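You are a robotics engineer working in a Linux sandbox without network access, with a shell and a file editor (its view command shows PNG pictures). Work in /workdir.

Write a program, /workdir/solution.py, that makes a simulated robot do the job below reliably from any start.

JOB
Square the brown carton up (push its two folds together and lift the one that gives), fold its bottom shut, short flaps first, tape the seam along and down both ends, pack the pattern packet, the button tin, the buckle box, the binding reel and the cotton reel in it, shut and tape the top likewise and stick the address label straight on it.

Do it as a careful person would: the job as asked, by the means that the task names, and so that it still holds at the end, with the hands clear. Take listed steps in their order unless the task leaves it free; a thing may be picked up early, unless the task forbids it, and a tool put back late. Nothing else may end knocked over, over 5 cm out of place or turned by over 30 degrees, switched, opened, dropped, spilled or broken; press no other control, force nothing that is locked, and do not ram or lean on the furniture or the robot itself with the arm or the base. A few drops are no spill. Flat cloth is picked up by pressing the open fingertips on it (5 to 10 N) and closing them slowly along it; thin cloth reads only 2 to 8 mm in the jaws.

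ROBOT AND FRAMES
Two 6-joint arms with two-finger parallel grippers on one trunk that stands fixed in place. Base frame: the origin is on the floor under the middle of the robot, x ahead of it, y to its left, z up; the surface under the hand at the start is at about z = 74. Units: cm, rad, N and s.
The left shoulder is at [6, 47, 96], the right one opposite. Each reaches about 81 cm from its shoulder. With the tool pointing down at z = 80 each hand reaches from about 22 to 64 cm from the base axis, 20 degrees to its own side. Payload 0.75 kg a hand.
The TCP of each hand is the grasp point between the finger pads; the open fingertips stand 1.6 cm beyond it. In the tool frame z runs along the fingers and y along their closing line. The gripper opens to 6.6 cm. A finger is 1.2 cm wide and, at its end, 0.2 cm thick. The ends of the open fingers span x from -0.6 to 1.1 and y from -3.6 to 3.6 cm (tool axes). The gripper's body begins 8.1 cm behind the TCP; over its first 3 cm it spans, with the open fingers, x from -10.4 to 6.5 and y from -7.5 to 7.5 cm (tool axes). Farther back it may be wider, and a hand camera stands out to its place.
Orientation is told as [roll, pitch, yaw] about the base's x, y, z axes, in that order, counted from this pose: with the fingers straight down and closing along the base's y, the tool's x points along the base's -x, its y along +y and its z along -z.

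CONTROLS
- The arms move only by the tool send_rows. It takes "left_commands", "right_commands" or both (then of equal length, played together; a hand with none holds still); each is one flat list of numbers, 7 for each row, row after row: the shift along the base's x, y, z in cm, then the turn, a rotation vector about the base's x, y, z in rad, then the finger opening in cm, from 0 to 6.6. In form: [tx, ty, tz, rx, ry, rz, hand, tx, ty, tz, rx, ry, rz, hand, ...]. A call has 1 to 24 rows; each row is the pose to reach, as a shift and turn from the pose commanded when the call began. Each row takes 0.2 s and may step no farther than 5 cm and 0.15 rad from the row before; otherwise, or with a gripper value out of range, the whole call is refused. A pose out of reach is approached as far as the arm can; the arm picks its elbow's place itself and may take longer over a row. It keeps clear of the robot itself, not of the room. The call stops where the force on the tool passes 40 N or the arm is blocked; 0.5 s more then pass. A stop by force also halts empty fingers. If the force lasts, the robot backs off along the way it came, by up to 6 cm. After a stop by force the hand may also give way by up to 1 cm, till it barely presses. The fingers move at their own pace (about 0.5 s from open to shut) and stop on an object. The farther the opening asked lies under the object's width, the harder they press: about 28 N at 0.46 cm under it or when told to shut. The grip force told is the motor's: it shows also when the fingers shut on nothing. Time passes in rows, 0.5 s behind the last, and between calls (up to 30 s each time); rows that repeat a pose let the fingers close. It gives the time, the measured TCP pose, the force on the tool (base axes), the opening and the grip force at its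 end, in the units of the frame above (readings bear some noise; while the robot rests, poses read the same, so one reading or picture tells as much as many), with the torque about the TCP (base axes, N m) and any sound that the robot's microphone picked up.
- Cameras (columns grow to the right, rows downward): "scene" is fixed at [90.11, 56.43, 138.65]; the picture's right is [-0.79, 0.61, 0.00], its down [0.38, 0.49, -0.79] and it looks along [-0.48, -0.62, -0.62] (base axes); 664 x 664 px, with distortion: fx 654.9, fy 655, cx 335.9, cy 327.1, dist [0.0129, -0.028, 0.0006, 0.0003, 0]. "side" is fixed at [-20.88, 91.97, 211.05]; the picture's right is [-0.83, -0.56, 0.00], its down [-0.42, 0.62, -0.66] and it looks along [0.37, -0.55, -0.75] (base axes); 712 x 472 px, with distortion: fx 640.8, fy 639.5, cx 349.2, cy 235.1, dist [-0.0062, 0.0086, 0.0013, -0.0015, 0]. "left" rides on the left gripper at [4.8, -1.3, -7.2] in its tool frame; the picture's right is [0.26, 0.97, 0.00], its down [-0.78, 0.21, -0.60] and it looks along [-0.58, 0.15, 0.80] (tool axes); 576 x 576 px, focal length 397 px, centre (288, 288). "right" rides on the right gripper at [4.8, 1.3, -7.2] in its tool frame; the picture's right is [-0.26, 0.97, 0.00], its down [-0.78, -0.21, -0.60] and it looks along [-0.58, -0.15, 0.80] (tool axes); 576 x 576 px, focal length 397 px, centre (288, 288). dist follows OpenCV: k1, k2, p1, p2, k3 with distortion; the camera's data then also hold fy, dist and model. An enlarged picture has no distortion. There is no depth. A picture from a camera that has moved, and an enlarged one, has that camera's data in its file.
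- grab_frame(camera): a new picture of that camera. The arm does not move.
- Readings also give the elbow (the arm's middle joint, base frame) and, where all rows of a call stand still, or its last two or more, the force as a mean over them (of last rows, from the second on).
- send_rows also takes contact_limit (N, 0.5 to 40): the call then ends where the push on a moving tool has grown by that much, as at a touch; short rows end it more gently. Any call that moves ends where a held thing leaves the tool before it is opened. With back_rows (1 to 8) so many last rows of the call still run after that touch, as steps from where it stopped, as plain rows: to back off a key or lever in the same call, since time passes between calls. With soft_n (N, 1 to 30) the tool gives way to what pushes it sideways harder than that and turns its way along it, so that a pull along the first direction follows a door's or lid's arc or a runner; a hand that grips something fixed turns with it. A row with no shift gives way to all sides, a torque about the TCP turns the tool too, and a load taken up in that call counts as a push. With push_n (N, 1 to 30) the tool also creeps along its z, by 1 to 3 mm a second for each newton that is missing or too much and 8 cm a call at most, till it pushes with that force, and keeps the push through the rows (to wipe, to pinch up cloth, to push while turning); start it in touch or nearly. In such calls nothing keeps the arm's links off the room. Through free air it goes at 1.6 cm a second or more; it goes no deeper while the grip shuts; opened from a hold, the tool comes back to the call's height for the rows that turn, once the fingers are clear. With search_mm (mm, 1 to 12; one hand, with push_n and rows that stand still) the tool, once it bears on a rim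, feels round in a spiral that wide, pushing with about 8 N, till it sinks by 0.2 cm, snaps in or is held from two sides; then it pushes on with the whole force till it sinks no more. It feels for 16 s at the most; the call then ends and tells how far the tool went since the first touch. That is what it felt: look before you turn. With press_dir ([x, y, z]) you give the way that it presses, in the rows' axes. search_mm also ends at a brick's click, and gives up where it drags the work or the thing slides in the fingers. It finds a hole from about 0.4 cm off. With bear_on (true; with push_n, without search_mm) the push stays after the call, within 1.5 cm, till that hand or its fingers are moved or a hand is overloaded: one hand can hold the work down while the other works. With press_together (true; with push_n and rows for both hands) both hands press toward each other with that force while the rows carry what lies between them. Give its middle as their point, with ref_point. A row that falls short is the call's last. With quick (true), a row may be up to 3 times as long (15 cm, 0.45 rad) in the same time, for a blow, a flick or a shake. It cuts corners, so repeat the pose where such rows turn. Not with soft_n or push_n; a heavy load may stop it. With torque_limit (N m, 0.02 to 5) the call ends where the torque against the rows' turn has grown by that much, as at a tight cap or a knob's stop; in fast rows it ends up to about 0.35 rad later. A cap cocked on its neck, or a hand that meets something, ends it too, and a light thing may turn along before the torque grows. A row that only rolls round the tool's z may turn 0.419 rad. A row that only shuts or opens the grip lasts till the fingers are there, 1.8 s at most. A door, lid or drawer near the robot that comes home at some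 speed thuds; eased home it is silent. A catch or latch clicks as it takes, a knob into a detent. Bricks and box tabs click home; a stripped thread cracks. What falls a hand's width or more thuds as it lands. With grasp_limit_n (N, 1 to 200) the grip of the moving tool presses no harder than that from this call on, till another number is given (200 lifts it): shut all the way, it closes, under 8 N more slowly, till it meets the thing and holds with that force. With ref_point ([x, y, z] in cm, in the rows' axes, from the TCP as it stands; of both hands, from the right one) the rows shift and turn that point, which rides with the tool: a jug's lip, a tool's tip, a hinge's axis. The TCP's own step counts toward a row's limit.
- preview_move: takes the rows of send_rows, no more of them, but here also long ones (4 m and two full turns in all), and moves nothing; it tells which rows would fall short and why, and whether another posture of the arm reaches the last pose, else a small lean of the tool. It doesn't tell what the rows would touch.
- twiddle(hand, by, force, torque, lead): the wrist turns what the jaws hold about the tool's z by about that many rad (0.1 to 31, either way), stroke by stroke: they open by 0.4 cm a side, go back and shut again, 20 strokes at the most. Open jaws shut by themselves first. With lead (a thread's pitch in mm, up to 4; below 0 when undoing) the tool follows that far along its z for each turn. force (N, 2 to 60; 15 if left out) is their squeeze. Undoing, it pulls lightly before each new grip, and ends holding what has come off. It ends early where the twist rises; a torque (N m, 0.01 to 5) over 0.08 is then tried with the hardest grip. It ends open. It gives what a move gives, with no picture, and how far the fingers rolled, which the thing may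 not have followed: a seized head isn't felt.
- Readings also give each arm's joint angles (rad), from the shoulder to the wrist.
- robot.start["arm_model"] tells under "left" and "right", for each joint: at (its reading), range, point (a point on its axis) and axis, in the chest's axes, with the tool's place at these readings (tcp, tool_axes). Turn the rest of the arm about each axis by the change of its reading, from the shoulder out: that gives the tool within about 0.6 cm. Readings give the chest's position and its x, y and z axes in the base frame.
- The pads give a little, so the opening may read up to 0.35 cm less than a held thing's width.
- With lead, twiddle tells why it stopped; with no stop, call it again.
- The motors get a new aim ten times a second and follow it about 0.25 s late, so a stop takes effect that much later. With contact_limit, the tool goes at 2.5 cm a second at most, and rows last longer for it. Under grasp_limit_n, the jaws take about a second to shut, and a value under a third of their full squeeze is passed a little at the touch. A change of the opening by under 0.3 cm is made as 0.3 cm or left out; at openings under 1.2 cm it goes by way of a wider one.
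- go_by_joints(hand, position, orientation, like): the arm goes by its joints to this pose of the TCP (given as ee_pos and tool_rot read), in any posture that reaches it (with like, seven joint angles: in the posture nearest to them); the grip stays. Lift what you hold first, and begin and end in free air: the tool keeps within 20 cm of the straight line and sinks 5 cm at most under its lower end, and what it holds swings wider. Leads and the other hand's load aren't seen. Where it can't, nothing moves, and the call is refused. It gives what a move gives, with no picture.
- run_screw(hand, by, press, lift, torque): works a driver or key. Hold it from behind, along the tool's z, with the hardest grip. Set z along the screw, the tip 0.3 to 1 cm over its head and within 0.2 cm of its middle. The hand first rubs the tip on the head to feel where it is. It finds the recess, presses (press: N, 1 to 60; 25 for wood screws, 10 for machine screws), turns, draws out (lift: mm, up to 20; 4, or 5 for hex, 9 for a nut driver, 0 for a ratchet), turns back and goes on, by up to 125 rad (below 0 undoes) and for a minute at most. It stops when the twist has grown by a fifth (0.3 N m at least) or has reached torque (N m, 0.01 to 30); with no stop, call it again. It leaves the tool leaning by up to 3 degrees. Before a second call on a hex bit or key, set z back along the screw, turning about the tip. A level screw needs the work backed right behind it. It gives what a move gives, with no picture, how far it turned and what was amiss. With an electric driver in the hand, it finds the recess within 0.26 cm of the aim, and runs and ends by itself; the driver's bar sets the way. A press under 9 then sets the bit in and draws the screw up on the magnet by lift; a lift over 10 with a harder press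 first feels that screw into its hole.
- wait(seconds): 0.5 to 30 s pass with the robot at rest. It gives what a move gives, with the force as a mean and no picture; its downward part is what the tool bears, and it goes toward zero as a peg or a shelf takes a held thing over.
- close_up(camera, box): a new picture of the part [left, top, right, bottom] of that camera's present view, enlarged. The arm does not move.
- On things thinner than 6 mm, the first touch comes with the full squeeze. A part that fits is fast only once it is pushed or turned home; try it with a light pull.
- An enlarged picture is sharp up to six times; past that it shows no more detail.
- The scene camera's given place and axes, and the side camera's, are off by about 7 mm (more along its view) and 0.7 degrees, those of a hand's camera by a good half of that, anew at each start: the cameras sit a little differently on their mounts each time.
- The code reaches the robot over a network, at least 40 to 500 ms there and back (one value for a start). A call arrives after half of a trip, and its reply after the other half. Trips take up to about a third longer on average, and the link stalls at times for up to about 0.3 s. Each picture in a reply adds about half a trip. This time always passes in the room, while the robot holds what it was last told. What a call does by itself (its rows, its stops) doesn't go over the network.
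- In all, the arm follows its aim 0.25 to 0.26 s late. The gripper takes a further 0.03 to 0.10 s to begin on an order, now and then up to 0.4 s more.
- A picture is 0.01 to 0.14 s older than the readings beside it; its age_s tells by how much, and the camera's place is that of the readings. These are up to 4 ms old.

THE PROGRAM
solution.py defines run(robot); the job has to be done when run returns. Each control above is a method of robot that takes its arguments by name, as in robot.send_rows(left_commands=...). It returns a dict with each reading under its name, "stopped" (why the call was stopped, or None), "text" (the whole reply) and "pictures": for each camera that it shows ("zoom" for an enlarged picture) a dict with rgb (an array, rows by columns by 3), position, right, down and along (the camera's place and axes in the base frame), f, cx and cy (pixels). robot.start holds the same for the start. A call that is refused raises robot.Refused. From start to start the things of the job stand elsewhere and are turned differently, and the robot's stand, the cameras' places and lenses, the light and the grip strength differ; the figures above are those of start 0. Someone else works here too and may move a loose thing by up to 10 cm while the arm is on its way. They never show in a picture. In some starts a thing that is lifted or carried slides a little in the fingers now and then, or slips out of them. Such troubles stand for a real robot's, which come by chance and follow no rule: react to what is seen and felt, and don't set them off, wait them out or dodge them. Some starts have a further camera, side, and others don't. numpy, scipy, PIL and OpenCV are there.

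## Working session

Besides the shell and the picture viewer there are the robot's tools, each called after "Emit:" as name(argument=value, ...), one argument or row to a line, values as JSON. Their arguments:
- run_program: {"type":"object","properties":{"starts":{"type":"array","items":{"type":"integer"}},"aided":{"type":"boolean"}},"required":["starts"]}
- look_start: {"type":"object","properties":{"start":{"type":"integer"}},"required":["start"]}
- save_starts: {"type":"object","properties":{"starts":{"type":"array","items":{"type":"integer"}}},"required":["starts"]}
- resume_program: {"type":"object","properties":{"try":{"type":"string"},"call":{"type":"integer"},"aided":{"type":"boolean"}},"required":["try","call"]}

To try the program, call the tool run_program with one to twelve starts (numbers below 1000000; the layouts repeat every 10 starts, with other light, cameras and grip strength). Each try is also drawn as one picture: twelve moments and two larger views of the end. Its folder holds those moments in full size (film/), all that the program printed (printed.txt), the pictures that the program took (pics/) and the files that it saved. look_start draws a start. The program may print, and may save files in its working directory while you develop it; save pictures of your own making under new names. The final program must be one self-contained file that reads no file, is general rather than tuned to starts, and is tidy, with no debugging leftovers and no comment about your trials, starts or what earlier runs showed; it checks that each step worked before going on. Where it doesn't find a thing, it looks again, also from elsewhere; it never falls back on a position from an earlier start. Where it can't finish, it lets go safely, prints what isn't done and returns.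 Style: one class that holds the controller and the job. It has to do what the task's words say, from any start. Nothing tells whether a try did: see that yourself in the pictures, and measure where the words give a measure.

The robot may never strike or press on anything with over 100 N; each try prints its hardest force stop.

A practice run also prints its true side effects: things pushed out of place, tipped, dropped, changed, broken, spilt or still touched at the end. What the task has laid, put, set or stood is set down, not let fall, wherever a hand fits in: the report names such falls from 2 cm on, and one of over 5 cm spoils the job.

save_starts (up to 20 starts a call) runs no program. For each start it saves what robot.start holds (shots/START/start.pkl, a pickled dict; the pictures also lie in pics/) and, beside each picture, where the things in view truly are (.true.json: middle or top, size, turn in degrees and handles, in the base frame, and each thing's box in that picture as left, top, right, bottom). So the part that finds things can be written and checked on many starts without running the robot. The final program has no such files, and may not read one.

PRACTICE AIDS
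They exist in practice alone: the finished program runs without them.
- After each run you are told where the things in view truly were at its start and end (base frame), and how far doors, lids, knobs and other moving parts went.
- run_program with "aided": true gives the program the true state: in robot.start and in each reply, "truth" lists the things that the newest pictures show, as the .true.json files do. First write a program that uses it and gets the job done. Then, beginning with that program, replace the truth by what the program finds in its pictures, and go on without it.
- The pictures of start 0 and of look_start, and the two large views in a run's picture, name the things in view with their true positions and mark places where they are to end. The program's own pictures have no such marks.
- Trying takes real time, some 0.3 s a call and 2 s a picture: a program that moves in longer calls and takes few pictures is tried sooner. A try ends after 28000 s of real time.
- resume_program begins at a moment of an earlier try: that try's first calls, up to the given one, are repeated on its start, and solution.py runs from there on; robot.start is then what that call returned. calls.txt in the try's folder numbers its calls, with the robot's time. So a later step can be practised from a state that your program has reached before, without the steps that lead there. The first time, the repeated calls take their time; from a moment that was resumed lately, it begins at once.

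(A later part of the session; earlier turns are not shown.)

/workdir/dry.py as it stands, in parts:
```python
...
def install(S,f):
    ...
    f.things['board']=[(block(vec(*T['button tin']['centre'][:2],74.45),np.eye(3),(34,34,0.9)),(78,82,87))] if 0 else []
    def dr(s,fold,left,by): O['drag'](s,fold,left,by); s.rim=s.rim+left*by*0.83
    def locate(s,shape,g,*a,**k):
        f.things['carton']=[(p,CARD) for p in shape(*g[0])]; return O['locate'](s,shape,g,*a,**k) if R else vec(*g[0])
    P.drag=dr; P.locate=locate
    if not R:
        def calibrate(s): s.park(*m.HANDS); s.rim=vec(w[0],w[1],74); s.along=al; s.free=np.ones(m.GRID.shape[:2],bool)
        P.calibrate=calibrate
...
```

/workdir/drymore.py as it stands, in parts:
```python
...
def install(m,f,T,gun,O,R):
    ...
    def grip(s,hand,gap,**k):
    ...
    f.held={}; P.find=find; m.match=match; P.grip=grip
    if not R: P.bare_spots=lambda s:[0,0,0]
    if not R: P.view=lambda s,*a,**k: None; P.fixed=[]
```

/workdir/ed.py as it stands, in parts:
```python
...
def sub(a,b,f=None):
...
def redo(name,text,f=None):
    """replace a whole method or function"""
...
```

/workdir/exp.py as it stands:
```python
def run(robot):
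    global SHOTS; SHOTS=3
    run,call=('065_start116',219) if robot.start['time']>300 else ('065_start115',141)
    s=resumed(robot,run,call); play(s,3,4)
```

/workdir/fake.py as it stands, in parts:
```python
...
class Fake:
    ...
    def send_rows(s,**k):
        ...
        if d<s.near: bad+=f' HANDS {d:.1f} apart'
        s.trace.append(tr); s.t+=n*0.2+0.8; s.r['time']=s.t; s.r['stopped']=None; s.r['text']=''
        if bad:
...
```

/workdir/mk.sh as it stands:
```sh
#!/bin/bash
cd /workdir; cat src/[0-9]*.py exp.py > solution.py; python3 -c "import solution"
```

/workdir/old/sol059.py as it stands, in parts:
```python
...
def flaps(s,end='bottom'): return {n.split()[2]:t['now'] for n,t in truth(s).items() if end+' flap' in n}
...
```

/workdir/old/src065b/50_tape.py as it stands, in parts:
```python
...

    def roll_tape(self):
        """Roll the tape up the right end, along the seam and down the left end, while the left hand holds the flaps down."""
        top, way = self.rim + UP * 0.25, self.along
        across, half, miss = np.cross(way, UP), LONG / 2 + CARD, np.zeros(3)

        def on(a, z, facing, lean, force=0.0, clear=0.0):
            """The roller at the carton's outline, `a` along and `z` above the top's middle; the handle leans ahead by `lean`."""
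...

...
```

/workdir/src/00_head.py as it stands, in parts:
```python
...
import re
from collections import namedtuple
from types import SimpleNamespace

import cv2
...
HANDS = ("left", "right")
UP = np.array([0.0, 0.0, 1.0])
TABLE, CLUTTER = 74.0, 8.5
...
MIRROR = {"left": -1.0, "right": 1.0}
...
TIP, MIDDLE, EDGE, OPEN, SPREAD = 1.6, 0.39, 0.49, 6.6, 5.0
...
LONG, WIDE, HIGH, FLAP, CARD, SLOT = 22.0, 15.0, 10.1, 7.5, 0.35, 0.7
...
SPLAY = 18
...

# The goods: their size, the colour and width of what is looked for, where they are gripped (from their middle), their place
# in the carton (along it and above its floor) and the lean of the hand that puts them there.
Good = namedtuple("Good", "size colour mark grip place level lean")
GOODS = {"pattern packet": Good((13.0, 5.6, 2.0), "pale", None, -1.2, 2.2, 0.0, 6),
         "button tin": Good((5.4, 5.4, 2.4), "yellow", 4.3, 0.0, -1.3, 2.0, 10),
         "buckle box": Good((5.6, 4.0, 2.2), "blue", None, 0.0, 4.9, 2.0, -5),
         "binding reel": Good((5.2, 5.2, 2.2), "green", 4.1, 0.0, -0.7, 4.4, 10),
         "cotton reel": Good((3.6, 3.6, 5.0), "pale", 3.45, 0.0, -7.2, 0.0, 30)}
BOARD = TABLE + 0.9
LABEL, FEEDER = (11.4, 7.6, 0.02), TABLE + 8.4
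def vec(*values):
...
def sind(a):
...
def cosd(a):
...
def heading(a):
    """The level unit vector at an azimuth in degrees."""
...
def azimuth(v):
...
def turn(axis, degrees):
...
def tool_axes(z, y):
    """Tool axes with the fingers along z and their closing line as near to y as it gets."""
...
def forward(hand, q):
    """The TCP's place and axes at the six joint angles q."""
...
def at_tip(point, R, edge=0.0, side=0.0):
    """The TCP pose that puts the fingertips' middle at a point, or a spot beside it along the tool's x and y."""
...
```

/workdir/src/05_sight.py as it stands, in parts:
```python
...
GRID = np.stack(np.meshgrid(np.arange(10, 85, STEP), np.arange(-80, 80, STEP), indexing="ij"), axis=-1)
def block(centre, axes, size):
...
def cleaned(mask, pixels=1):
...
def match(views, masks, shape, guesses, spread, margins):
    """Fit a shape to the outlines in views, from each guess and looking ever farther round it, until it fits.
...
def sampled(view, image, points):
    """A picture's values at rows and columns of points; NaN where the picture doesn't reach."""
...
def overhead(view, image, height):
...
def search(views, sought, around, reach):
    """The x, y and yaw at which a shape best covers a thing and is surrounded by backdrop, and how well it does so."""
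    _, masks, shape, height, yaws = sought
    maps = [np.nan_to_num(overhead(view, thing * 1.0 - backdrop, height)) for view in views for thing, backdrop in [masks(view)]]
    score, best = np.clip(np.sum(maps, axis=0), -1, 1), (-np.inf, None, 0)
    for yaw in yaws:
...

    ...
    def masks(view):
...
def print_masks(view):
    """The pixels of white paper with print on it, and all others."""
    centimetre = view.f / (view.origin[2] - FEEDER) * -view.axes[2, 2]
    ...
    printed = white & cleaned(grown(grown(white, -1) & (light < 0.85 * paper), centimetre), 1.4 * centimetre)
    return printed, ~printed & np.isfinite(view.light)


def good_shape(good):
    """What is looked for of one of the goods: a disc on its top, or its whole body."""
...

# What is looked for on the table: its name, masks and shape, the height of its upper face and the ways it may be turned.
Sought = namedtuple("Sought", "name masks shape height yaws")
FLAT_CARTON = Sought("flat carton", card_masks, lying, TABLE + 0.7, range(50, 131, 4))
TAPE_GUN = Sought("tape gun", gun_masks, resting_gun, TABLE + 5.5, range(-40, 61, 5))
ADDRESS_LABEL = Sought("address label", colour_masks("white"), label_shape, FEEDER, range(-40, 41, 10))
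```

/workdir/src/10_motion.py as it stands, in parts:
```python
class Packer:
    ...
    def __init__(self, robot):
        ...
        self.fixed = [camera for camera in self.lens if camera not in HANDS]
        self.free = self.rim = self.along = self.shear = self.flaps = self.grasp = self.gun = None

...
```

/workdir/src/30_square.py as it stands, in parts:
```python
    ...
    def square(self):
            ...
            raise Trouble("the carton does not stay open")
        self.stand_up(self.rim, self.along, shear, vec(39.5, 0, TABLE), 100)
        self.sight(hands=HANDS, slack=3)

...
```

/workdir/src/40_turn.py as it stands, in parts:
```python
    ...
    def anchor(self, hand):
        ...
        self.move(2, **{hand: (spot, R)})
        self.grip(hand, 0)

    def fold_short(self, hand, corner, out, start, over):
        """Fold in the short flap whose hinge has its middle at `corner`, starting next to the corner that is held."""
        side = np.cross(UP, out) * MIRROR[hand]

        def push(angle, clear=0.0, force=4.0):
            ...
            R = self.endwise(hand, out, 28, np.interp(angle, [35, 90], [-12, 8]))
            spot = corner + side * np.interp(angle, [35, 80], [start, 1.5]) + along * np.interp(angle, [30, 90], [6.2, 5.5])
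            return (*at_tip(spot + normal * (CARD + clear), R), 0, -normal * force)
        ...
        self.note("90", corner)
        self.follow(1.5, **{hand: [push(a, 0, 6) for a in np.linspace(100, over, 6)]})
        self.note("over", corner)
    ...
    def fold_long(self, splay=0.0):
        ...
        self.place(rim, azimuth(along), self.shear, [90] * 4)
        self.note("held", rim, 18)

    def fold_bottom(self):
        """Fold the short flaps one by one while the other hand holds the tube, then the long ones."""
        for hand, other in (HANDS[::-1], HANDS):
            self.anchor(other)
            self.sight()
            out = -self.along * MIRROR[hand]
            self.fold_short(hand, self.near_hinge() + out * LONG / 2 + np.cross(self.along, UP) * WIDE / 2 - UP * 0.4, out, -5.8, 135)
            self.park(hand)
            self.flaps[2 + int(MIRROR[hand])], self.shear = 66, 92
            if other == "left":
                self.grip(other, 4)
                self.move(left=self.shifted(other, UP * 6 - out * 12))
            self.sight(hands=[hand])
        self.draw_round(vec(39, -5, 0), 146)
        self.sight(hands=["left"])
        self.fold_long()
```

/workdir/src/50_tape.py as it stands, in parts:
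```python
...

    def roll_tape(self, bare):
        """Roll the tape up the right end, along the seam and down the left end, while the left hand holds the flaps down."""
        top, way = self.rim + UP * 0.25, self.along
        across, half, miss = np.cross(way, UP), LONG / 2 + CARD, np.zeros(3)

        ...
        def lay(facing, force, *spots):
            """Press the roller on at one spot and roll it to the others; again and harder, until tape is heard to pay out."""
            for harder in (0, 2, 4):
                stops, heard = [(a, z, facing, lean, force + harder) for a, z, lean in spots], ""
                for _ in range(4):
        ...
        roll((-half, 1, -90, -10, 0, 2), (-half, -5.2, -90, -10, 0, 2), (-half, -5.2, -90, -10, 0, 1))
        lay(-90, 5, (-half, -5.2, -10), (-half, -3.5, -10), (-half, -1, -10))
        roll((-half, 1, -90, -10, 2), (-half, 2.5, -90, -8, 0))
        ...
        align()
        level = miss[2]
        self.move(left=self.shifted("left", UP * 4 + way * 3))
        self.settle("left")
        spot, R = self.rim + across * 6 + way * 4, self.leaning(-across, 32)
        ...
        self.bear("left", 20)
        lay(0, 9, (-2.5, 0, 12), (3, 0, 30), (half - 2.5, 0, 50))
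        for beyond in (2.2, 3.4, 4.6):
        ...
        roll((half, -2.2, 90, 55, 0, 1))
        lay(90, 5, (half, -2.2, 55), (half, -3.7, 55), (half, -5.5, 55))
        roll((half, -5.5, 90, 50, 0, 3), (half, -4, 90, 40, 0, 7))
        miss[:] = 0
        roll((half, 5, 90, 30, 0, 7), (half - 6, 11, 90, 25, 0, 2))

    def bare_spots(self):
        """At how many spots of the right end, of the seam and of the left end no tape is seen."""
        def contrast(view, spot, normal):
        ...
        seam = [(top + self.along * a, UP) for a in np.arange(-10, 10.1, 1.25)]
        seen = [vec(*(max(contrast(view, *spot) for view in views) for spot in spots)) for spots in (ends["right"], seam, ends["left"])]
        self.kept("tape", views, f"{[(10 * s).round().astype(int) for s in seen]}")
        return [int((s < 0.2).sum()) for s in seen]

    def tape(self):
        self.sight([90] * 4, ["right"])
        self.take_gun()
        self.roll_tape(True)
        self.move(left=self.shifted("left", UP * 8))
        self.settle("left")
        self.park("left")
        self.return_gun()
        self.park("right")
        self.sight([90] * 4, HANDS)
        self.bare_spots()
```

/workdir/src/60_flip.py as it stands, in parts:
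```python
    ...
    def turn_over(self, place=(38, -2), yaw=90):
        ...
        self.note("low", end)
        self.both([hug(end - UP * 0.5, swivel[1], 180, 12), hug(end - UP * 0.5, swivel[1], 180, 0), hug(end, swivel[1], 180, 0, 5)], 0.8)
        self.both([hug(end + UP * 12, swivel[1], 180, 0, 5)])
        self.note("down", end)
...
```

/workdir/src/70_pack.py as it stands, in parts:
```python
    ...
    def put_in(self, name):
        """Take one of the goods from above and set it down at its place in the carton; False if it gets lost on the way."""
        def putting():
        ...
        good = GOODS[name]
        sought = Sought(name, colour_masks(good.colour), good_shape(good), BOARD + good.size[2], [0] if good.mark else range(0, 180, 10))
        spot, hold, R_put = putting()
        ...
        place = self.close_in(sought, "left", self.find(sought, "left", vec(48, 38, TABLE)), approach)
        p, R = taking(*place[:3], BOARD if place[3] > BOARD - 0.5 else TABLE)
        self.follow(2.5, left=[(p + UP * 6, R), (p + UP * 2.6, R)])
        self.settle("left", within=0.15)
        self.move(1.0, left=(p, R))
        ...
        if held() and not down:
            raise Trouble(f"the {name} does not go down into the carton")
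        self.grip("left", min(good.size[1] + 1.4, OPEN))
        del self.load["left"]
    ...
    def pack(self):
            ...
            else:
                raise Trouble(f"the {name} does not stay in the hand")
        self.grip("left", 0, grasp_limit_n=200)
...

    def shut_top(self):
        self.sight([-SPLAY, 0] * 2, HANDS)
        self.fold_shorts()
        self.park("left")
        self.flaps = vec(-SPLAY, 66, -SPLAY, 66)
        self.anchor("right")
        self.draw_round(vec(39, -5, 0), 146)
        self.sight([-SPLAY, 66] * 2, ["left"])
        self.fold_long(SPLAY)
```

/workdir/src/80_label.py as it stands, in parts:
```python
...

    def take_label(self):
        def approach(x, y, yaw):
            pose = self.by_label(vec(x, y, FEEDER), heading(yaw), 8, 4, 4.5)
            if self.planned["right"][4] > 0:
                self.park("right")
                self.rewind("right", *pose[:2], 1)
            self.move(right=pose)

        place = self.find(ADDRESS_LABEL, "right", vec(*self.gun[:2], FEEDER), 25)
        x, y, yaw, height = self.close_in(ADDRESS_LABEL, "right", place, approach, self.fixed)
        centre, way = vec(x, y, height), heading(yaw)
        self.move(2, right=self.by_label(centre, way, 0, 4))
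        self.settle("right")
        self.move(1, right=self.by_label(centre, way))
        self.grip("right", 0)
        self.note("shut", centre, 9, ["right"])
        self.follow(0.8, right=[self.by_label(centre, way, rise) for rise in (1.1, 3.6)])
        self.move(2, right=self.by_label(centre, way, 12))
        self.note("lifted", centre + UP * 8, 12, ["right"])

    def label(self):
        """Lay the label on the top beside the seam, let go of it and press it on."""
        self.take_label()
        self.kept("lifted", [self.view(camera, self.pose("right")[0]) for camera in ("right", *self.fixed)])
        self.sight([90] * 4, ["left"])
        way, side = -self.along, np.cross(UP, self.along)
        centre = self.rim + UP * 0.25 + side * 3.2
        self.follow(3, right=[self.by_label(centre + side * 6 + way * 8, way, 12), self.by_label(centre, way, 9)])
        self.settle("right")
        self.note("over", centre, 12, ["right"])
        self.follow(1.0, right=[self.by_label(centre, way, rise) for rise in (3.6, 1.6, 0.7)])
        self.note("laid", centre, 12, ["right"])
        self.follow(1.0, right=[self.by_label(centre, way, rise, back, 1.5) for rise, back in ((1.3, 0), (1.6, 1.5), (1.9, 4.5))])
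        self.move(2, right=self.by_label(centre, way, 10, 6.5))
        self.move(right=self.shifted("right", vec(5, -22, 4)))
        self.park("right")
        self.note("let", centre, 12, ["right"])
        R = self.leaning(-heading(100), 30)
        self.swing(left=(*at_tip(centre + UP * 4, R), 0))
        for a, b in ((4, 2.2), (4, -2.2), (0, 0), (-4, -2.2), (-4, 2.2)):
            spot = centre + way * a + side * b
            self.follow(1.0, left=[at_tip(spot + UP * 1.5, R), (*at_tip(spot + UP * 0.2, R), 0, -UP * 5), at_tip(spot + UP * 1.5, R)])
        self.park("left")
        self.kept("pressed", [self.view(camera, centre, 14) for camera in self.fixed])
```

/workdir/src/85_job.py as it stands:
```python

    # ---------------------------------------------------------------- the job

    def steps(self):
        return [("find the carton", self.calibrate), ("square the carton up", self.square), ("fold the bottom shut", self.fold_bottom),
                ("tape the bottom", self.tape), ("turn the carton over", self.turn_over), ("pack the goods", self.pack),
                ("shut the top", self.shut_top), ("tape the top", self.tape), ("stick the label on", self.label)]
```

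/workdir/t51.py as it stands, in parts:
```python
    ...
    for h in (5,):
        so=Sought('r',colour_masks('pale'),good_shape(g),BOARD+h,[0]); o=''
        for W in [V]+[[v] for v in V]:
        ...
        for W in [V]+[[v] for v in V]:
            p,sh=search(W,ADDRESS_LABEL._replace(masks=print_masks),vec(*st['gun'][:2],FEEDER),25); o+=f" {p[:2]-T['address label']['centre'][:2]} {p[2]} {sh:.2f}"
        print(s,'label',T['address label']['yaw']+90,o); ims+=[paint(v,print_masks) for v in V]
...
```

```bash
cd /workdir && ls runs | tail -22 | tr '\n' ' '; ls runs/065_start110 | grep -v -E "^fit_|^state_" ; grep -h -E "MOVED|!!" runs/065_start*/log.txt | cut -c1-190 | head -50; grep -h -E " gap " runs/065_start11[0-3]/log.txt | cut -c1-60 | head -30
```

```text
060_start108 060_start109 060_start123 061_start100 061_start101 061_start102 062_start101 063_start100 063_start101 063_start102 064_start101 065_start110 065_start111 065_start112 065_start113 065_start114 065_start115 065_start116 065_start117 065_start118 065_start119 066_start115 calls.txt
film
film.png
log.txt
pics
printed.txt
solution.py
views.pkl
  MOVED #83 pattern packet [46.2 17.1 75.9] [46.2 18.5 75.9] near28
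  MOVED #85 pattern packet [46.2 18.5 75.9] [46.4 19.5 75.9] near28
  !! #183 roll:1210  heard:snap
  MOVED #250 button tin [51.3 26.  76.1] [54.1 27.2 76.1] near10
  MOVED #360 brown carton [46.6 -0.2 79.2] [43.2  1.7 79.2] near20
  MOVED #360 pattern packet [38.9  1.6 75.7] [37.6 -3.9 75.7] near17
  MOVED #360 button tin [38.3 -1.9 77.9] [40.3 -6.3 77.9] near14
  MOVED #360 buckle box [38.5  4.6 77.8] [34.9 -2.6 77.8] near16
  MOVED #360 binding reel [38.3 -1.4 80.2] [39.9 -6.  80.2] near12
  MOVED #360 cotton reel [38.1 -7.9 77.2] [45.3 -9.6 77.2] near16
  MOVED #368 cotton reel [45.3 -9.6 77.2] [46.6 -8.6 77.7] near8
  MOVED #374 button tin [40.9 -6.2 77.9] [42.  -5.4 77.9] near15
  MOVED #374 binding reel [40.5 -6.  80.2] [41.6 -5.3 80.2] near14
  MOVED #374 cotton reel [46.5 -8.7 77.3] [48.  -7.1 77.2] near18
  !! #429 roll:1210  heard:snap
  MOVED #469 address label [ 49.5 -53.2  83.1] [ 49.1 -53.2  84.9] near7
  MOVED #470 address label [ 49.1 -53.2  84.9] [ 48.7 -53.2  92.5] near7
  MOVED #477 address label [ 48.6 -53.2  92.5] [39.9 -7.6 90.5] near6
  MOVED #479 address label [40.1 -7.6 90.7] [40.8 -7.7 85.2] near6
  MOVED #481 pattern packet [39.1 -3.9 75.7] [35.1 -3.1 75.7] near13
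  MOVED #481 button tin [42.4 -5.7 77.9] [38.1 -5.2 77.9] near12
  MOVED #481 buckle box [36.2 -3.6 77.8] [32.2 -2.5 77.8] near10
  MOVED #481 binding reel [41.9 -5.6 80.2] [37.7 -5.1 80.2] near10
  MOVED #481 cotton reel [48.4 -7.2 77.2] [44.  -7.4 77.2] near16
  MOVED #481 address label [40.8 -7.7 85.2] [36.5 -7.1 85.3] near6
  !! #182 roll:1210  heard:snap
  MOVED #352 brown carton [47.2 -0.9 79.2] [43.8  0.7 79.2] near20
  MOVED #352 pattern packet [39.5  1.  75.7] [38.  -4.6 75.8] near17
  MOVED #352 button tin [39.4 -2.6 77.9] [41.  -6.8 78. ] near14
  MOVED #352 buckle box [39.4  3.5 77.8] [35.8 -3.4 77.9] near16
  MOVED #352 binding reel [39.3 -2.2 80.2] [40.6 -6.6 80.3] near13
  MOVED #352 cotton reel [39.1 -9.4 77.2] [ 46.4 -10.8  77.3] near16
  MOVED #366 cotton reel [ 46.5 -10.7  77.4] [ 47.2 -10.   77.2] near18
  !! #422 roll:1210  heard:snap
  MOVED #473 cotton reel [ 47.2 -10.9  77.2] [ 46.2 -10.7  77.2] near20
  MOVED #473 address label [38.2 -9.6 85.3] [37.1 -9.1 84.5] near9
  MOVED #65 brown carton [35.1  8.7 75.7] [35.3  8.5 74.2] near20
  MOVED #72 brown carton [35.3  8.5 74.2] [32.3  8.1 76.4] near19
  !! #187 roll:1210  heard:snap
  MOVED #74 brown carton [44.8  9.5 74.2] [42.   9.8 76.4] near19
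  !! #190 roll:1210  heard:snap
  MOVED #192 brown carton [ 34.7 -13.4  86.6] [ 35.2 -12.4  86.6] near19
  !! #295 put_in:1382  left hand out of reach, approached as far as the arm can:row 17 (row 17: joint 6 at its end (1 is at the sh
  !! #296 put_in:1384  left hand out of reach, approached as far as the arm can:row 1 (row 1: joint 6 at its end (1 is at the shou
  !! #299 put_in:1391  left hand out of reach, approached as far as the arm can:row 3 (row 3: joint 6 at its end (1 is at the shou
  MOVED #378 brown carton [46.9  0.1 79.2] [43.2  1.7 79.2] near19
  MOVED #378 pattern packet [39.3  2.1 75.7] [37.4 -3.7 75.8] near17
  MOVED #378 button tin [39.1 -1.6 77.9] [40.5 -5.9 78. ] near14
  MOVED #378 buckle box [39.1  5.2 77.8] [34.7 -2.2 78. ] near16
  MOVED #378 binding reel [39.  -1.2 80.2] [40.  -5.7 80.3] near12
#151 gun gap 2.19 q [ 0.2  0.4  2.6 -3.   0.6 -0. ]
#253 pattern packet gap 5.53 le[-0.1  0.  -0.2]F[ 0 -1  4] t
#260 put gap 5.53 le[-0.1 -0.   0.1]F[2 1 5] th=87 B[f90 b90
#272 button tin gap 5.25 le[-0.   0.1 -0.1]F[-2  2  5] th=87
#279 put gap 5.25 le[-0.2 -0.1  0.1]F[ 2 -2  2] th=87 B[f90 
#291 buckle box gap 3.93 le[-0.1  0.1 -0.2]F[0 0 3] th=87 B[
#298 put gap 3.93 le[-0.1  0.1  0.1]F[ 2 -2  2] th=87 B[f90 
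#310 binding reel gap 5.07 le[-0.2  0.1 -0.1]F[-2  1  3] th=
#318 put gap 5.07 le[-0.1 -0.1  0. ]F[-1 -1  4] th=87 B[f90 
#335 cotton reel gap 3.49 le[-0.1 -0.   0.1]F[-1  1  3] th=8
#342 put gap 3.5 le[-0.2  0.2  0.2]F[-2  4  5] th=87 B[f90 b
#397 gun gap 2.18 q [ 0.2  0.4  2.6 -3.   0.6 -0. ]
#151 gun gap 2.18 q [ 0.2  0.4  2.5 -3.   0.5 -0.1]
#249 pattern packet gap 5.51 le[-0.  -0.1  0. ]F[2 1 5] th=8
#257 put gap 5.51 le[-0.1 -0.1  0.1]F[0 0 4] th=87 B[f90 b90
#269 button tin gap 5.25 le[ 0.1 -0.  -0. ]F[ 3 -1  2] th=87
#276 put gap 5.25 le[-0.  -0.   0.1]F[ 2 -3  4] th=87 B[f90 
#287 buckle box gap 3.93 le[-0.   0.  -0.2]F[1 0 3] th=87 B[
#295 put gap 3.93 le[-0.2 -0.2  0. ]F[-2  1  4] th=87 B[f90 
#307 binding reel gap 5.08 le[ 0.  -0.  -0.3]F[5 1 4] th=87 
#315 put gap 5.08 le[-0.1 -0.  -0.1]F[ 1 -1  2] th=87 B[f90 
#327 cotton reel gap 3.43 le[ 0.1 -0.  -0.2]F[-2  0  2] th=8
#334 put gap 3.43 le[-0.1 -0.1 -0. ]F[ 1 -1  3] th=87 B[f90 
#389 gun gap 2.18 q [0.1 0.4 2.5 2.8 0.5 0.1]
#155 gun gap 2.17 q [ 0.8  0.4  2.5 -2.3  0.6 -0.2]
#254 pattern packet gap 5.53 le[-0.2 -0.1 -0.2]F[1 0 3] th=8
#261 put gap 5.53 le[-0.2 -0.1  0. ]F[ 2 -2  2] th=87 B[f90 
#272 button tin gap 5.25 le[0.2 0.1 0.1]F[2 0 4] th=87 C[39.
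#279 put gap 5.25 le[-0.2 -0.2  0.1]F[ 3 -4  5] th=87 B[f90 
#291 buckle box gap 3.92 le[-0.2  0.1 -0.2]F[-1 -1  3] th=87
```

```bash
cd /workdir && export PYTHONPATH=/workdir:$PYTHONPATH && cat > /tmp/e.py <<'EOF'
from ed import *
sub('''# What is looked for on the table: its name, masks and shape, the height of its upper face and the ways it may be turned.
Sought = namedtuple("Sought", "name masks shape height yaws")
FLAT_CARTON = Sought("flat carton", card_masks, lying, TABLE + 0.7, range(50, 131, 4))
TAPE_GUN = Sought("tape gun", gun_masks, resting_gun, TABLE + 5.5, range(-40, 61, 5))
ADDRESS_LABEL = Sought("address label", colour_masks("white"), label_shape, FEEDER, range(-40, 41, 10))''',
'''# What is looked for on the table: its name, its masks from afar and from close by, its shape, the height of its upper face
# and the ways it may be turned.
Sought = namedtuple("Sought", "name signs masks shape height yaws")
FLAT_CARTON = Sought("flat carton", card_masks, card_masks, lying, TABLE + 0.7, range(50, 131, 4))
TAPE_GUN = Sought("tape gun", gun_masks, gun_masks, resting_gun, TABLE + 5.5, range(-40, 61, 5))
ADDRESS_LABEL = Sought("address label", print_masks, colour_masks("white"), label_shape, FEEDER, range(-40, 41, 10))''')
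sub('''    _, masks, shape, height, yaws = sought
    maps = [np.nan_to_num(overhead(view, thing * 1.0 - backdrop, height)) for view in views for thing, backdrop in [masks(view)]]
''','''    _, signs, _, shape, height, yaws = sought
    maps = [np.nan_to_num(overhead(view, thing * 1.0 - backdrop, height)) for view in views for thing, backdrop in [signs(view)]]
''')
sub('''    """The pixels of white paper with print on it, and all others."""''','''    """The pixels of white paper with print on it, and those that are not white."""''')
sub('''    return printed, ~printed & np.isfinite(view.light)''','''    return printed, ~white & np.isfinite(view.light)''')
sub('''# The goods: their size, the colour and width of what is looked for, where they are gripped (from their middle), their place
# in the carton (along it and above its floor) and the lean of the hand that puts them there.
Good = namedtuple("Good", "size colour mark grip place level lean")
GOODS = {"pattern packet": Good((13.0, 5.6, 2.0), "pale", None, -1.2, 2.2, 0.0, 6),
         "button tin": Good((5.4, 5.4, 2.4), "yellow", 4.3, 0.0, -1.3, 2.0, 10),
         "buckle box": Good((5.6, 4.0, 2.2), "blue", None, 0.0, 4.9, 2.0, -5),
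         "binding reel": Good((5.2, 5.2, 2.2), "green", 4.1, 0.0, -0.7, 4.4, 10),
         "cotton reel": Good((3.6, 3.6, 5.0), "pale", 3.45, 0.0, -7.2, 0.0, 30)}''',
'''# The goods: their size, the colours looked for from afar and from close by, the width of a round one's coloured part, where they
# are gripped (from their middle), their place in the carton (along it and above its floor) and the lean of the hand there.
Good = namedtuple("Good", "size colours mark grip place level lean")
GOODS = {"pattern packet": Good((13.0, 5.6, 2.0), ("pale", "pale"), None, -1.2, 2.2, 0.0, 6),
         "button tin": Good((5.4, 5.4, 2.4), ("yellow", "yellow"), 4.3, 0.0, -1.3, 2.0, 10),
         "buckle box": Good((5.6, 4.0, 2.2), ("blue", "blue"), None, 0.0, 4.9, 2.0, -5),
         "binding reel": Good((5.2, 5.2, 2.2), ("green", "green"), 4.1, 0.0, -0.7, 4.4, 10),
         "cotton reel": Good((3.6, 3.6, 5.0), ("white", "pale"), 3.45, 0.0, -7.2, 0.0, 30)}''')
sub('''Sought(name, colour_masks(good.colour), good_shape(good),''','''Sought(name, *map(colour_masks, good.colours), good_shape(good),''')
EOF
python3 /tmp/e.py && ./mk.sh && sed -i "s/so=Sought('r',colour_masks('pale'),/so=Sought('r',colour_masks('white'),None,/; s/ADDRESS_LABEL._replace(masks=print_masks)/ADDRESS_LABEL/" t51.py && python3 t51.py
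```

```text
110 reel  [-0.4 -0.7] 0.77 [-0.4 -0.7] 0.77
110 label -4.0  [-0.4  0.2] -10.0 0.13 [17.1 28.2] 10.0 0.01 [-0.4  0.2] -10.0 0.62
111 reel  [-0.7 -0.1] 0.43 [-0.7 -0.1] 0.43
111 label -1.0  [0.7 0.2] 0.0 0.94 [0.2 0.2] 0.0 0.90 [0.7 0.2] 0.0 0.50
112 reel  [-0.2  0.1] 0.99 [-0.2  0.1] 0.99
113 reel  [-0.2 -0.8] 1.00 [-0.2 -0.8] 0.98 [-0.2 -0.8] 0.87
113 label 0.0  [-0.5 -1.2] 0.0 0.31 [-0.5 -0.7] -10.0 0.16 [ 0.  -0.7] 0.0 0.57
115 reel  [ 0.3 -1. ] 0.60 [ 0.3 -1. ] 0.60
115 label -1.0  [-0.8 -0.3] 0.0 0.90 [-0.8 -0.3] 0.0 0.90
117 reel  [ 0.5 -0.9] 0.53 [ 0.5 -0.9] 0.53
118 reel  [-0.1 -0.2] 1.00 [-0.1 -0.2] 0.98 [-0.1 -0.7] 0.96
119 reel  [0.  0.4] 0.98 [0.  0.4] 0.98
119 label -1.0  [-1.  -0.8] 0.0 0.40 [-1.  -0.8] 0.0 0.31 [-1.  -0.8] 0.0 0.28
```

View /workdir/v/m.png

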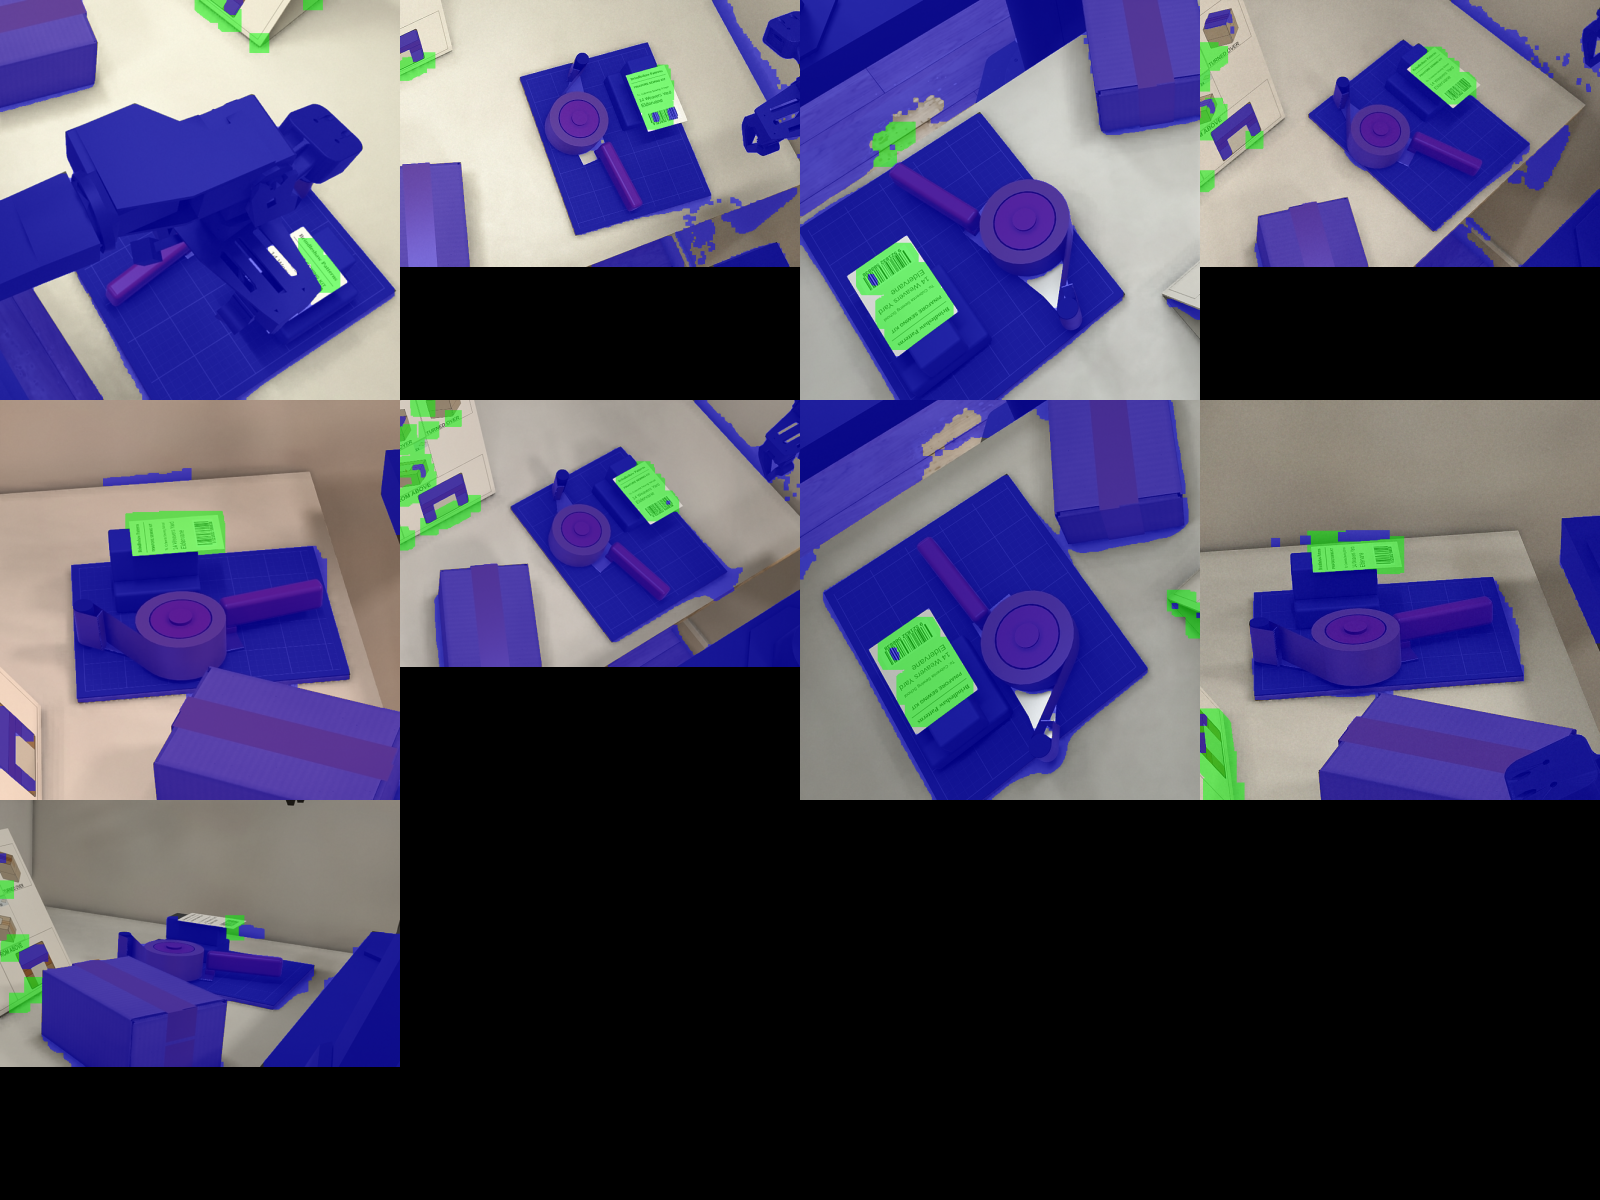

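```bash
cd /workdir && export PYTHONPATH=/workdir:$PYTHONPATH && cat > /tmp/e.py <<'EOF'
from ed import *
import re,glob
redo('sight','''
    def sight(self, *flaps, hands=(), slack=2.0):
        """Look where the standing carton is now; its upper flaps (far, left, near, right) are about as in one of the sets told."""
        guesses = [[*self.rim[:2], azimuth(self.along), self.shear, *angles] for angles in flaps or [self.flaps]]
        x = self.locate(standing(self.rim[2]), guesses, [slack, slack, 4 * slack, 5 * slack, 10, 10, 10, 10], hands)
        self.place(vec(*x[:2], self.rim[2]), x[2], x[3], x[4:])
''')
redo('fold_bottom','''
    def fold_bottom(self):
        """Fold the short flaps one by one while the other hand holds the tube, then the long ones."""
        for hand, other, flap in (("right", "left", 3), ("left", "right", 1)):
            self.anchor(other)
            self.sight()
            for _ in range(3):
                self.fold_short(hand)
                self.park(hand)
                self.shear = 92
                self.sight(*(np.where(np.arange(4) == flap, angle, self.flaps) for angle in (66, 15)), hands=[hand])
                if self.flaps[flap] > 42:
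                    break
            else:
                raise Trouble("a short flap does not stay folded")
            if other == "left":
                self.grip(other, 4)
                self.move(left=self.shifted(other, UP * 6 + self.along * 12))
                self.sight(hands=[hand])
        self.draw_round(vec(39, -5, 0), 146)
        self.sight(hands=["left"])
        self.fold_long()
''')
sub('''    def fold_short(self, hand, corner, out, start, over):
        """Fold in the short flap whose hinge has its middle at `corner`, starting next to the corner that is held."""
        side = np.cross(UP, out) * MIRROR[hand]
''','''    def fold_short(self, hand):
        """Fold in the short flap on a hand's side, starting next to the corner that is held."""
        out = -self.along * MIRROR[hand]
        side = np.cross(UP, out) * MIRROR[hand]
        corner = self.near_hinge() + out * LONG / 2 + np.cross(self.along, UP) * WIDE / 2 - UP * 0.4
''')
sub('[start, 1.5]','[-5.8, 1.5]'); sub('np.linspace(100, over, 6)','np.linspace(100, 135, 6)')
sub('''        self.grip(hand, 0)

    def fold_short''','''        self.grip(hand, 0)
        self.note(f"anchor gap {self.reply[hand + '_finger_gap']}")

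    def fold_short''')
sub('''        self.note("held", rim, 18)
''','''        self.note("held", rim, 18)
        self.sight(hands=["right"])
        if self.flaps.min() < 70:
            raise Trouble("the flaps are not shut")
''')
redo('shut_top','''
    def shut_top(self):
        self.sight([-SPLAY, 0] * 2, hands=HANDS)
        for _ in range(3):
            self.fold_shorts()
            self.park(*HANDS)
            self.sight([-SPLAY, 66] * 2, [-SPLAY, 15] * 2, hands=HANDS)
            if self.flaps[1::2].min() > 42:
                break
        else:
            raise Trouble("the short flaps do not stay folded")
        self.anchor("right")
        self.draw_round(vec(39, -5, 0), 146)
        self.sight([-SPLAY, 66] * 2, hands=["left"])
        self.fold_long(SPLAY)
''')
sub('''    def roll_tape(self, bare):
        """Roll the tape up the right end, along the seam and down the left end, while the left hand holds the flaps down."""
        top, way = self.rim + UP * 0.25, self.along
''','''    def roll_tape(self):
        """Roll the tape up the right end, along the seam and down the left end, while the left hand holds the flaps down.

        False if a bare stretch was not heard to take tape."""
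        top, way, bare = self.rim + UP * 0.25, self.along, not self.taped
''')
sub('''            for harder in (0, 2, 4):
''','''            for harder in (0, 2, 4) if bare else (2,):
''')
sub('''        lay(-90, 5, (-half''','''        whole = lay(-90, 5, (-half''')
sub('''        align()
        level = miss[2]
''','''        align()
        level, self.taped = miss[2], True
''')
sub('''        lay(0, 9, (-2.5, 0, 12)''','''        whole &= lay(0, 9, (-2.5, 0, 12)''')
sub('''        lay(90, 5, (half, -2.2, 55)''','''        whole &= lay(90, 5, (half, -2.2, 55)''')
sub('''        roll((half, 5, 90, 30, 0, 7), (half - 6, 11, 90, 25, 0, 2))
''','''        roll((half, 5, 90, 30, 0, 7), (half - 6, 11, 90, 25, 0, 2))
        return whole
''')
sub('''    def bare_spots(self):
        """At how many spots of the right end, of the seam and of the left end no tape is seen."""''','''    def shows_tape(self):
        """Whether tape is seen all along the seam and on both ends."""''')
sub('''        seen = [vec(*(max(contrast(view, *spot) for view in views) for spot in spots)) for spots in (ends["right"], seam, ends["left"])]
        self.kept("tape", views, f"{[(10 * s).round().astype(int) for s in seen]}")
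        return [int((s < 0.2).sum()) for s in seen]
''','''        right, left, seam = (vec(*(max(contrast(view, *spot) for view in views) for spot in spots)) for spots in (ends["right"], ends["left"], seam))
        self.kept("tape", views, f"{[(10 * s).round(1) for s in (right, seam, left)]}")
        return right.max() > 0.08 and (seam < 0.2).sum() < 2 and np.median(left) > 0.2
''')
redo('tape','''
    def tape(self):
        """Tape the seam and both ends, and go over them again if a stretch stays bare."""
        self.taped = False
        for _ in range(3):
            if self.taped:
                R = turn(UP, 12) @ tool_axes(-self.along * sind(40) - UP * cosd(40), np.cross(self.along, UP))
                self.swing(left=(*at_tip(self.rim + self.along * 6.7 + UP * 4, R), 4.6))
                self.move(1.5, left=at_tip(self.rim + self.along * 6.7 + UP * CARD, R))
            self.take_gun()
            try:
                whole = self.roll_tape()
            except Trouble as why:
                self.note(f"TROUBLE in pass {why}")
                whole = False
                self.adopt("right")
                self.move(2, right=self.shifted("right", UP * 12))
            if self.taped:
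                self.move(left=self.shifted("left", UP * 8))
                self.settle("left")
                self.park("left")
            self.return_gun()
            self.park("right")
            self.sight([90] * 4, hands=HANDS if self.taped else ["right"])
            self.note(f"tape heard {whole}")
            if whole and self.shows_tape():
                return
        raise Trouble("the tape does not cover the seam and both ends")
''')
sub('''self.flaps = self.grasp = self.gun = None''','''self.flaps = self.grasp = self.gun = self.taped = None''')
# packing
sub('''        p, R = taking(*place[:3], BOARD if place[3] > BOARD - 0.5 else TABLE)
        self.follow(2.5, left=[(p + UP * 6, R), (p + UP * 2.6, R)])
''','''        p, R = taken = taking(*place[:3], BOARD if place[3] > BOARD - 0.5 else TABLE)
        self.swing(left=(p + UP * 8, R))
        self.move(2.5, left=(p + UP * 2.6, R))
''')
sub('''            raise Trouble(f"the {name} does not go down into the carton")
''','''            self.move(2, left=(p + rise, R))
            self.swing(left=(taken[0] + UP * 8, taken[1]))
            self.move(1.0, left=taken)
''')
sub('''place in the carton; False if it gets lost on the way."""''','''place in the carton; False if it doesn't get there."""''')
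sub('''f"the {name} does not stay in the hand"''','''f"the {name} does not get into the carton"''')
# label
redo('take_label','''
    def take_label(self):
        """Pinch the end of the label that stands out from the feeder, and peel the label off."""
        def approach(x, y, yaw):
            pose = self.by_label(vec(x, y, FEEDER), heading(yaw), 8, 4, 4.5)
            if self.planned["right"][4] > 0:
                self.park("right")
                self.rewind("right", *pose[:2], 1)
            self.move(right=pose)

        place = self.find(ADDRESS_LABEL, "right", vec(*self.gun[:2], FEEDER), 25)
        for deeper in (0, 0.5, 0.9):
            place = self.close_in(ADDRESS_LABEL, "right", place, approach, self.fixed)
            centre, way = vec(*place[:2], place[3]), heading(place[2])
            self.move(2, right=self.by_label(centre, way, 0, 4))
            self.settle("right")
            self.move(1, right=self.by_label(centre, way, 0, -deeper))
            self.grip("right", 0)
            self.note("shut", centre, 9, ["right"])
            self.follow(0.8, right=[self.by_label(centre, way, rise, -deeper) for rise in (1.1, 3.6)])
            self.move(2, right=self.by_label(centre, way, 12))
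            view, far_half = self.view("right"), centre + way * np.linspace(1, 4.5, 8)[:, None, None] + np.outer(range(-2, 3), np.cross(UP, way))
            self.kept("lifted", [view], f"white {np.nan_to_num(sampled(view, ADDRESS_LABEL.masks(view)[0], far_half)).mean():.2f}")
            if np.nan_to_num(sampled(view, ADDRESS_LABEL.masks(view)[0], far_half)).mean() < 0.7:
                return
        raise Trouble("the label does not come off the feeder")
''')
redo('label','''
    def label(self):
        """Lay the label on the top beside the seam, let go of it and press it on."""
        def site(*hands):
            self.sight([90] * 4, hands=hands)
            side = np.cross(UP, self.along)
            return self.rim + UP * 0.25 + side * 3.2, -self.along, side

        self.take_label()
        centre, way, side = site("left")
        self.follow(3, right=[self.by_label(centre + side * 6 + way * 8, way, 12), self.by_label(centre, way, 9)])
        self.settle("right")
        self.follow(1.0, right=[self.by_label(centre, way, rise) for rise in (3.6, 1.6, 0.7)])
        self.note("laid", centre, 12, ["right"])
        self.follow(1.0, right=[self.by_label(centre, way, rise, back, 1.5) for rise, back in ((1.3, 0), (1.6, 1.5), (1.9, 4.5))])
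        self.move(2, right=self.by_label(centre, way, 10, 6.5))
        self.move(right=self.shifted("right", vec(5, -22, 4)))
        self.park("right")
        centre, way, side = site(*HANDS)
        R = self.leaning(-heading(100), 30)
        self.swing(left=(*at_tip(centre + UP * 4, R), 0))
        for a, b in ((4, 2.2), (4, -2.2), (0, 0), (-4, -2.2), (-4, 2.2)):
            spot = centre + way * a + side * b
            self.follow(1.0, left=[at_tip(spot + UP * 1.5, R), (*at_tip(spot + UP * 0.2, R), 0, -UP * 5), at_tip(spot + UP * 1.5, R)])
        self.swing(left=(*forward("left", self.outlooks("left", centre)[0]), OPEN))
        views = [self.view("left")]
        self.park("left")
        views += [self.view(camera, centre, 14) for camera in self.fixed]
        x, against, length = match(views, stuck_masks, label_shape, [[*centre[:2], azimuth(way), centre[2]]], [2, 2, 10, 0.3], (1.2, 4))
        if against > 0.25 or length < 6 or abs(x[2] - azimuth(way)) > 6:
            raise Trouble("the label is not seen lying straight on the top")
''')
sub('''def good_shape(good):''','''def stuck_masks(view):
    """The pixels of white paper, and those of card and tape."""
    paper = colour_masks("white")(view)[0]
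    return paper, cleaned(view.red > 0.12) & ~paper


def good_shape(good):''')
open('/workdir/src/85_job.py','w').write('''
    # ---------------------------------------------------------------- the job

    def steps(self):
        return [("find the carton", self.calibrate), ("square the carton up", self.square), ("fold the bottom shut", self.fold_bottom),
                ("tape the bottom", self.tape), ("turn the carton over", self.turn_over), ("pack the goods", self.pack),
                ("shut the top", self.shut_top), ("tape the top", self.tape), ("stick the label on", self.label)]

    def let_go(self):
        """Put the tape gun back if it is in the hand, open both hands and take them clear."""
        if "right" in self.load:
            with suppress(Exception):
                self.return_gun()
        for hand in HANDS:
            with suppress(Exception):
                self.adopt(hand)
                self.grip(hand, OPEN)
                self.move(2, **{hand: self.shifted(hand, UP * 4 - self.aim[hand][1][:, 2] * 6)})
                self.park(hand)

    def work(self):
        steps = self.steps()
        for done, (_, step) in enumerate(steps):
            try:
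                step()
            except Exception as why:
                self.let_go()
                print(f"Stopped: {why}. Not done: {'; '.join(name for name, _ in steps[done:])}.")
                return
        print("The carton is packed, taped and labelled.")
''')
sub('''from collections import namedtuple
''','''from collections import namedtuple
from contextlib import suppress
''')
EOF
python3 /tmp/e.py && grep -n "self.sight(" src/*.py | cut -c1-170
```

```text
src/30_square.py:130:        self.sight(hands=HANDS, slack=3)
src/40_turn.py:108:        self.sight([49, 85, -splay, 85])
src/40_turn.py:135:        self.sight(hands=["right"])
src/40_turn.py:143:            self.sight()
src/40_turn.py:148:                self.sight(*(np.where(np.arange(4) == flap, angle, self.flaps) for angle in (66, 15)), hands=[hand])
src/40_turn.py:156:                self.sight(hands=[hand])
src/40_turn.py:158:        self.sight(hands=["left"])
src/50_tape.py:217:            self.sight([90] * 4, hands=HANDS if self.taped else ["right"])
src/60_flip.py:41:        self.sight(hands=HANDS, slack=3)
src/70_pack.py:75:            self.sight(hands=["right"])
src/70_pack.py:105:        self.sight([-SPLAY, 0] * 2, hands=HANDS)
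src/70_pack.py:109:            self.sight([-SPLAY, 66] * 2, [-SPLAY, 15] * 2, hands=HANDS)
src/70_pack.py:116:        self.sight([-SPLAY, 66] * 2, hands=["left"])
src/80_label.py:39:            self.sight([90] * 4, hands=hands)
```

```bash
cd /workdir && grep -E "#(7[6-9]|8[0-9]) " runs/065_start110/log.txt | cut -c1-170; echo; grep -E "!!|#2[01][0-9] (low|down|before)" runs/065_start117/log.txt | cut -c1-220; sed -n 80,86p runs/065_start110/calls.txt | cut -c1-150
```

```text
#80 fit [ 40.    1.9  99.6 104.6   2.8   7.7  -2.4  -6.5] v2 0.02 L97 err[-0.1  0.4 -0.5  0.4 -0.2] th=75 B[f-2] C[40.1  1.5 87.1] y99
  MOVED #83 pattern packet [46.2 17.1 75.9] [46.2 18.5 75.9] near28
#84 30 le[ 0.1  0.2 -0.3]F[0 1 3] re[ 0.4 -0.4 -0.1]F[ -7 -13  -2] th=88 B[f-2 r37] C[40.2  3.2 86.9] y100
  MOVED #85 pattern packet [46.2 18.5 75.9] [46.4 19.5 75.9] near28
#86 90 le[ 1.   0.8 -0.3]F[2 1 2] re[-0.8  0.4 -0.4]F[5 6 5] th=87 B[f-3 b-2 r99] C[41.3  4.1 87.1] y102
#88 over le[ 1.   0.6 -0.2]F[2 0 2] re[-0.2  0.5  0.5]F[ 2  9 10] th=87 B[f-3 r129] C[41.2  3.7 87.2] y102

  !! #188 roll:1210  heard:snap
  !! #235 turn_over:1317  left hand out of reach, approached as far as the arm can:row 12 (row 12: the arm would meet the robot's bod
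80 156.3 s close_up
81 160.0 s send_rows
82 161.0 s send_rows
83 163.3 s send_rows
84 163.7 s close_up
85 166.7 s send_rows
86 167.1 s close_up
```

```bash
cd /workdir && export PYTHONPATH=/workdir:$PYTHONPATH && cat > /tmp/e.py <<'EOF'
from ed import *
sub('''        self.stand_up(self.rim, self.along, shear, vec(39.5, 0, TABLE), 100)
''','''        places = [vec(39.5, y, TABLE) for y in (0, -1, -2, -3)]
        place = max(places, key=lambda p: min(self.clearance(block(p, turn(UP, 100), (LONG, WIDE, 0))).min(), 4))
        self.stand_up(self.rim, self.along, shear, place, 100)
''')
sub('''hug(end, swivel[1], 180, 0, 5)], 0.8)
        self.both([hug(end + UP * 12, swivel[1], 180, 0, 5)])''','''hug(end + UP, swivel[1], 180, 0, 4)], 0.8)
        self.both([hug(end + UP * 12, swivel[1], 180, 0, 4.5)])''')
s=open('/workdir/dry.py').read()
s=s.replace('''    def dr(s,fold,left,by): O['drag'](s,fold,left,by); s.rim=s.rim+left*by*0.83\n''','').replace('P.drag=dr; ','')
s=s.replace("s.free=np.ones(m.GRID.shape[:2],bool)","s.free=np.ones(m.GRID.shape[:2])*20.")
open('/workdir/dry.py','w').write(s)
s=open('/workdir/drymore.py').read()
s=s.replace("P.bare_spots=lambda s:[0,0,0]","P.shows_tape=lambda s:True; m.stripe=lambda *a:(0,0); m.sampled=lambda *a:np.zeros(1)").replace("P.view=lambda s,*a,**k: None","P.view=lambda s,*a,**k: m.SimpleNamespace(light=np.ones((9,9)),red=np.ones((9,9)),yellow=np.ones((9,9)),f=400,origin=np.ones(3)*200)")
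open('/workdir/drymore.py','w').write(s)
s=open('/workdir/fake.py').read()
s=s.replace("s.r['text']=''","s.r['text']=''; s.r['heard']='rip'")
open('/workdir/fake.py','w').write(s)
EOF
python3 /tmp/e.py && cat > exp.py <<'EOF'
def run(robot):
    s=fresh(robot); play(s)
EOF
./mk.sh && time python3 dry.py 0 3 q 2>&1 | cut -c1-200 | tail -60
```

```text
start 0
  call 135 spread:1459  HANDS 1.5 apart
  call 304 label:1604  r: w48.8 room0.36 q4 0.45 jump0.50 q=[1.39, 0.6, 1.47, 1.99, -1.47, 0.64]
  calls 319 time 655
start 3
  call 140 spread:1459  HANDS 1.5 apart
  call 145 approach:1491  l: w59.9 room0.46 q4 1.03 jump0.19 q=[0.37, 0.77, 1.04, -0.15, 1.03, 1.33]
  call 146 put_in:1502  l: w59.9 room0.23 q4 1.09 jump0.13 q=[0.28, 0.99, 0.67, -0.12, 1.17, 1.22]
  call 309 label:1604  r: w48.8 room0.36 q4 0.45 jump0.57 q=[1.39, 0.6, 1.47, 1.99, -1.47, 0.64]
  calls 324 time 679
real	0m8.566s
user	0m8.470s
sys	0m0.089s
```

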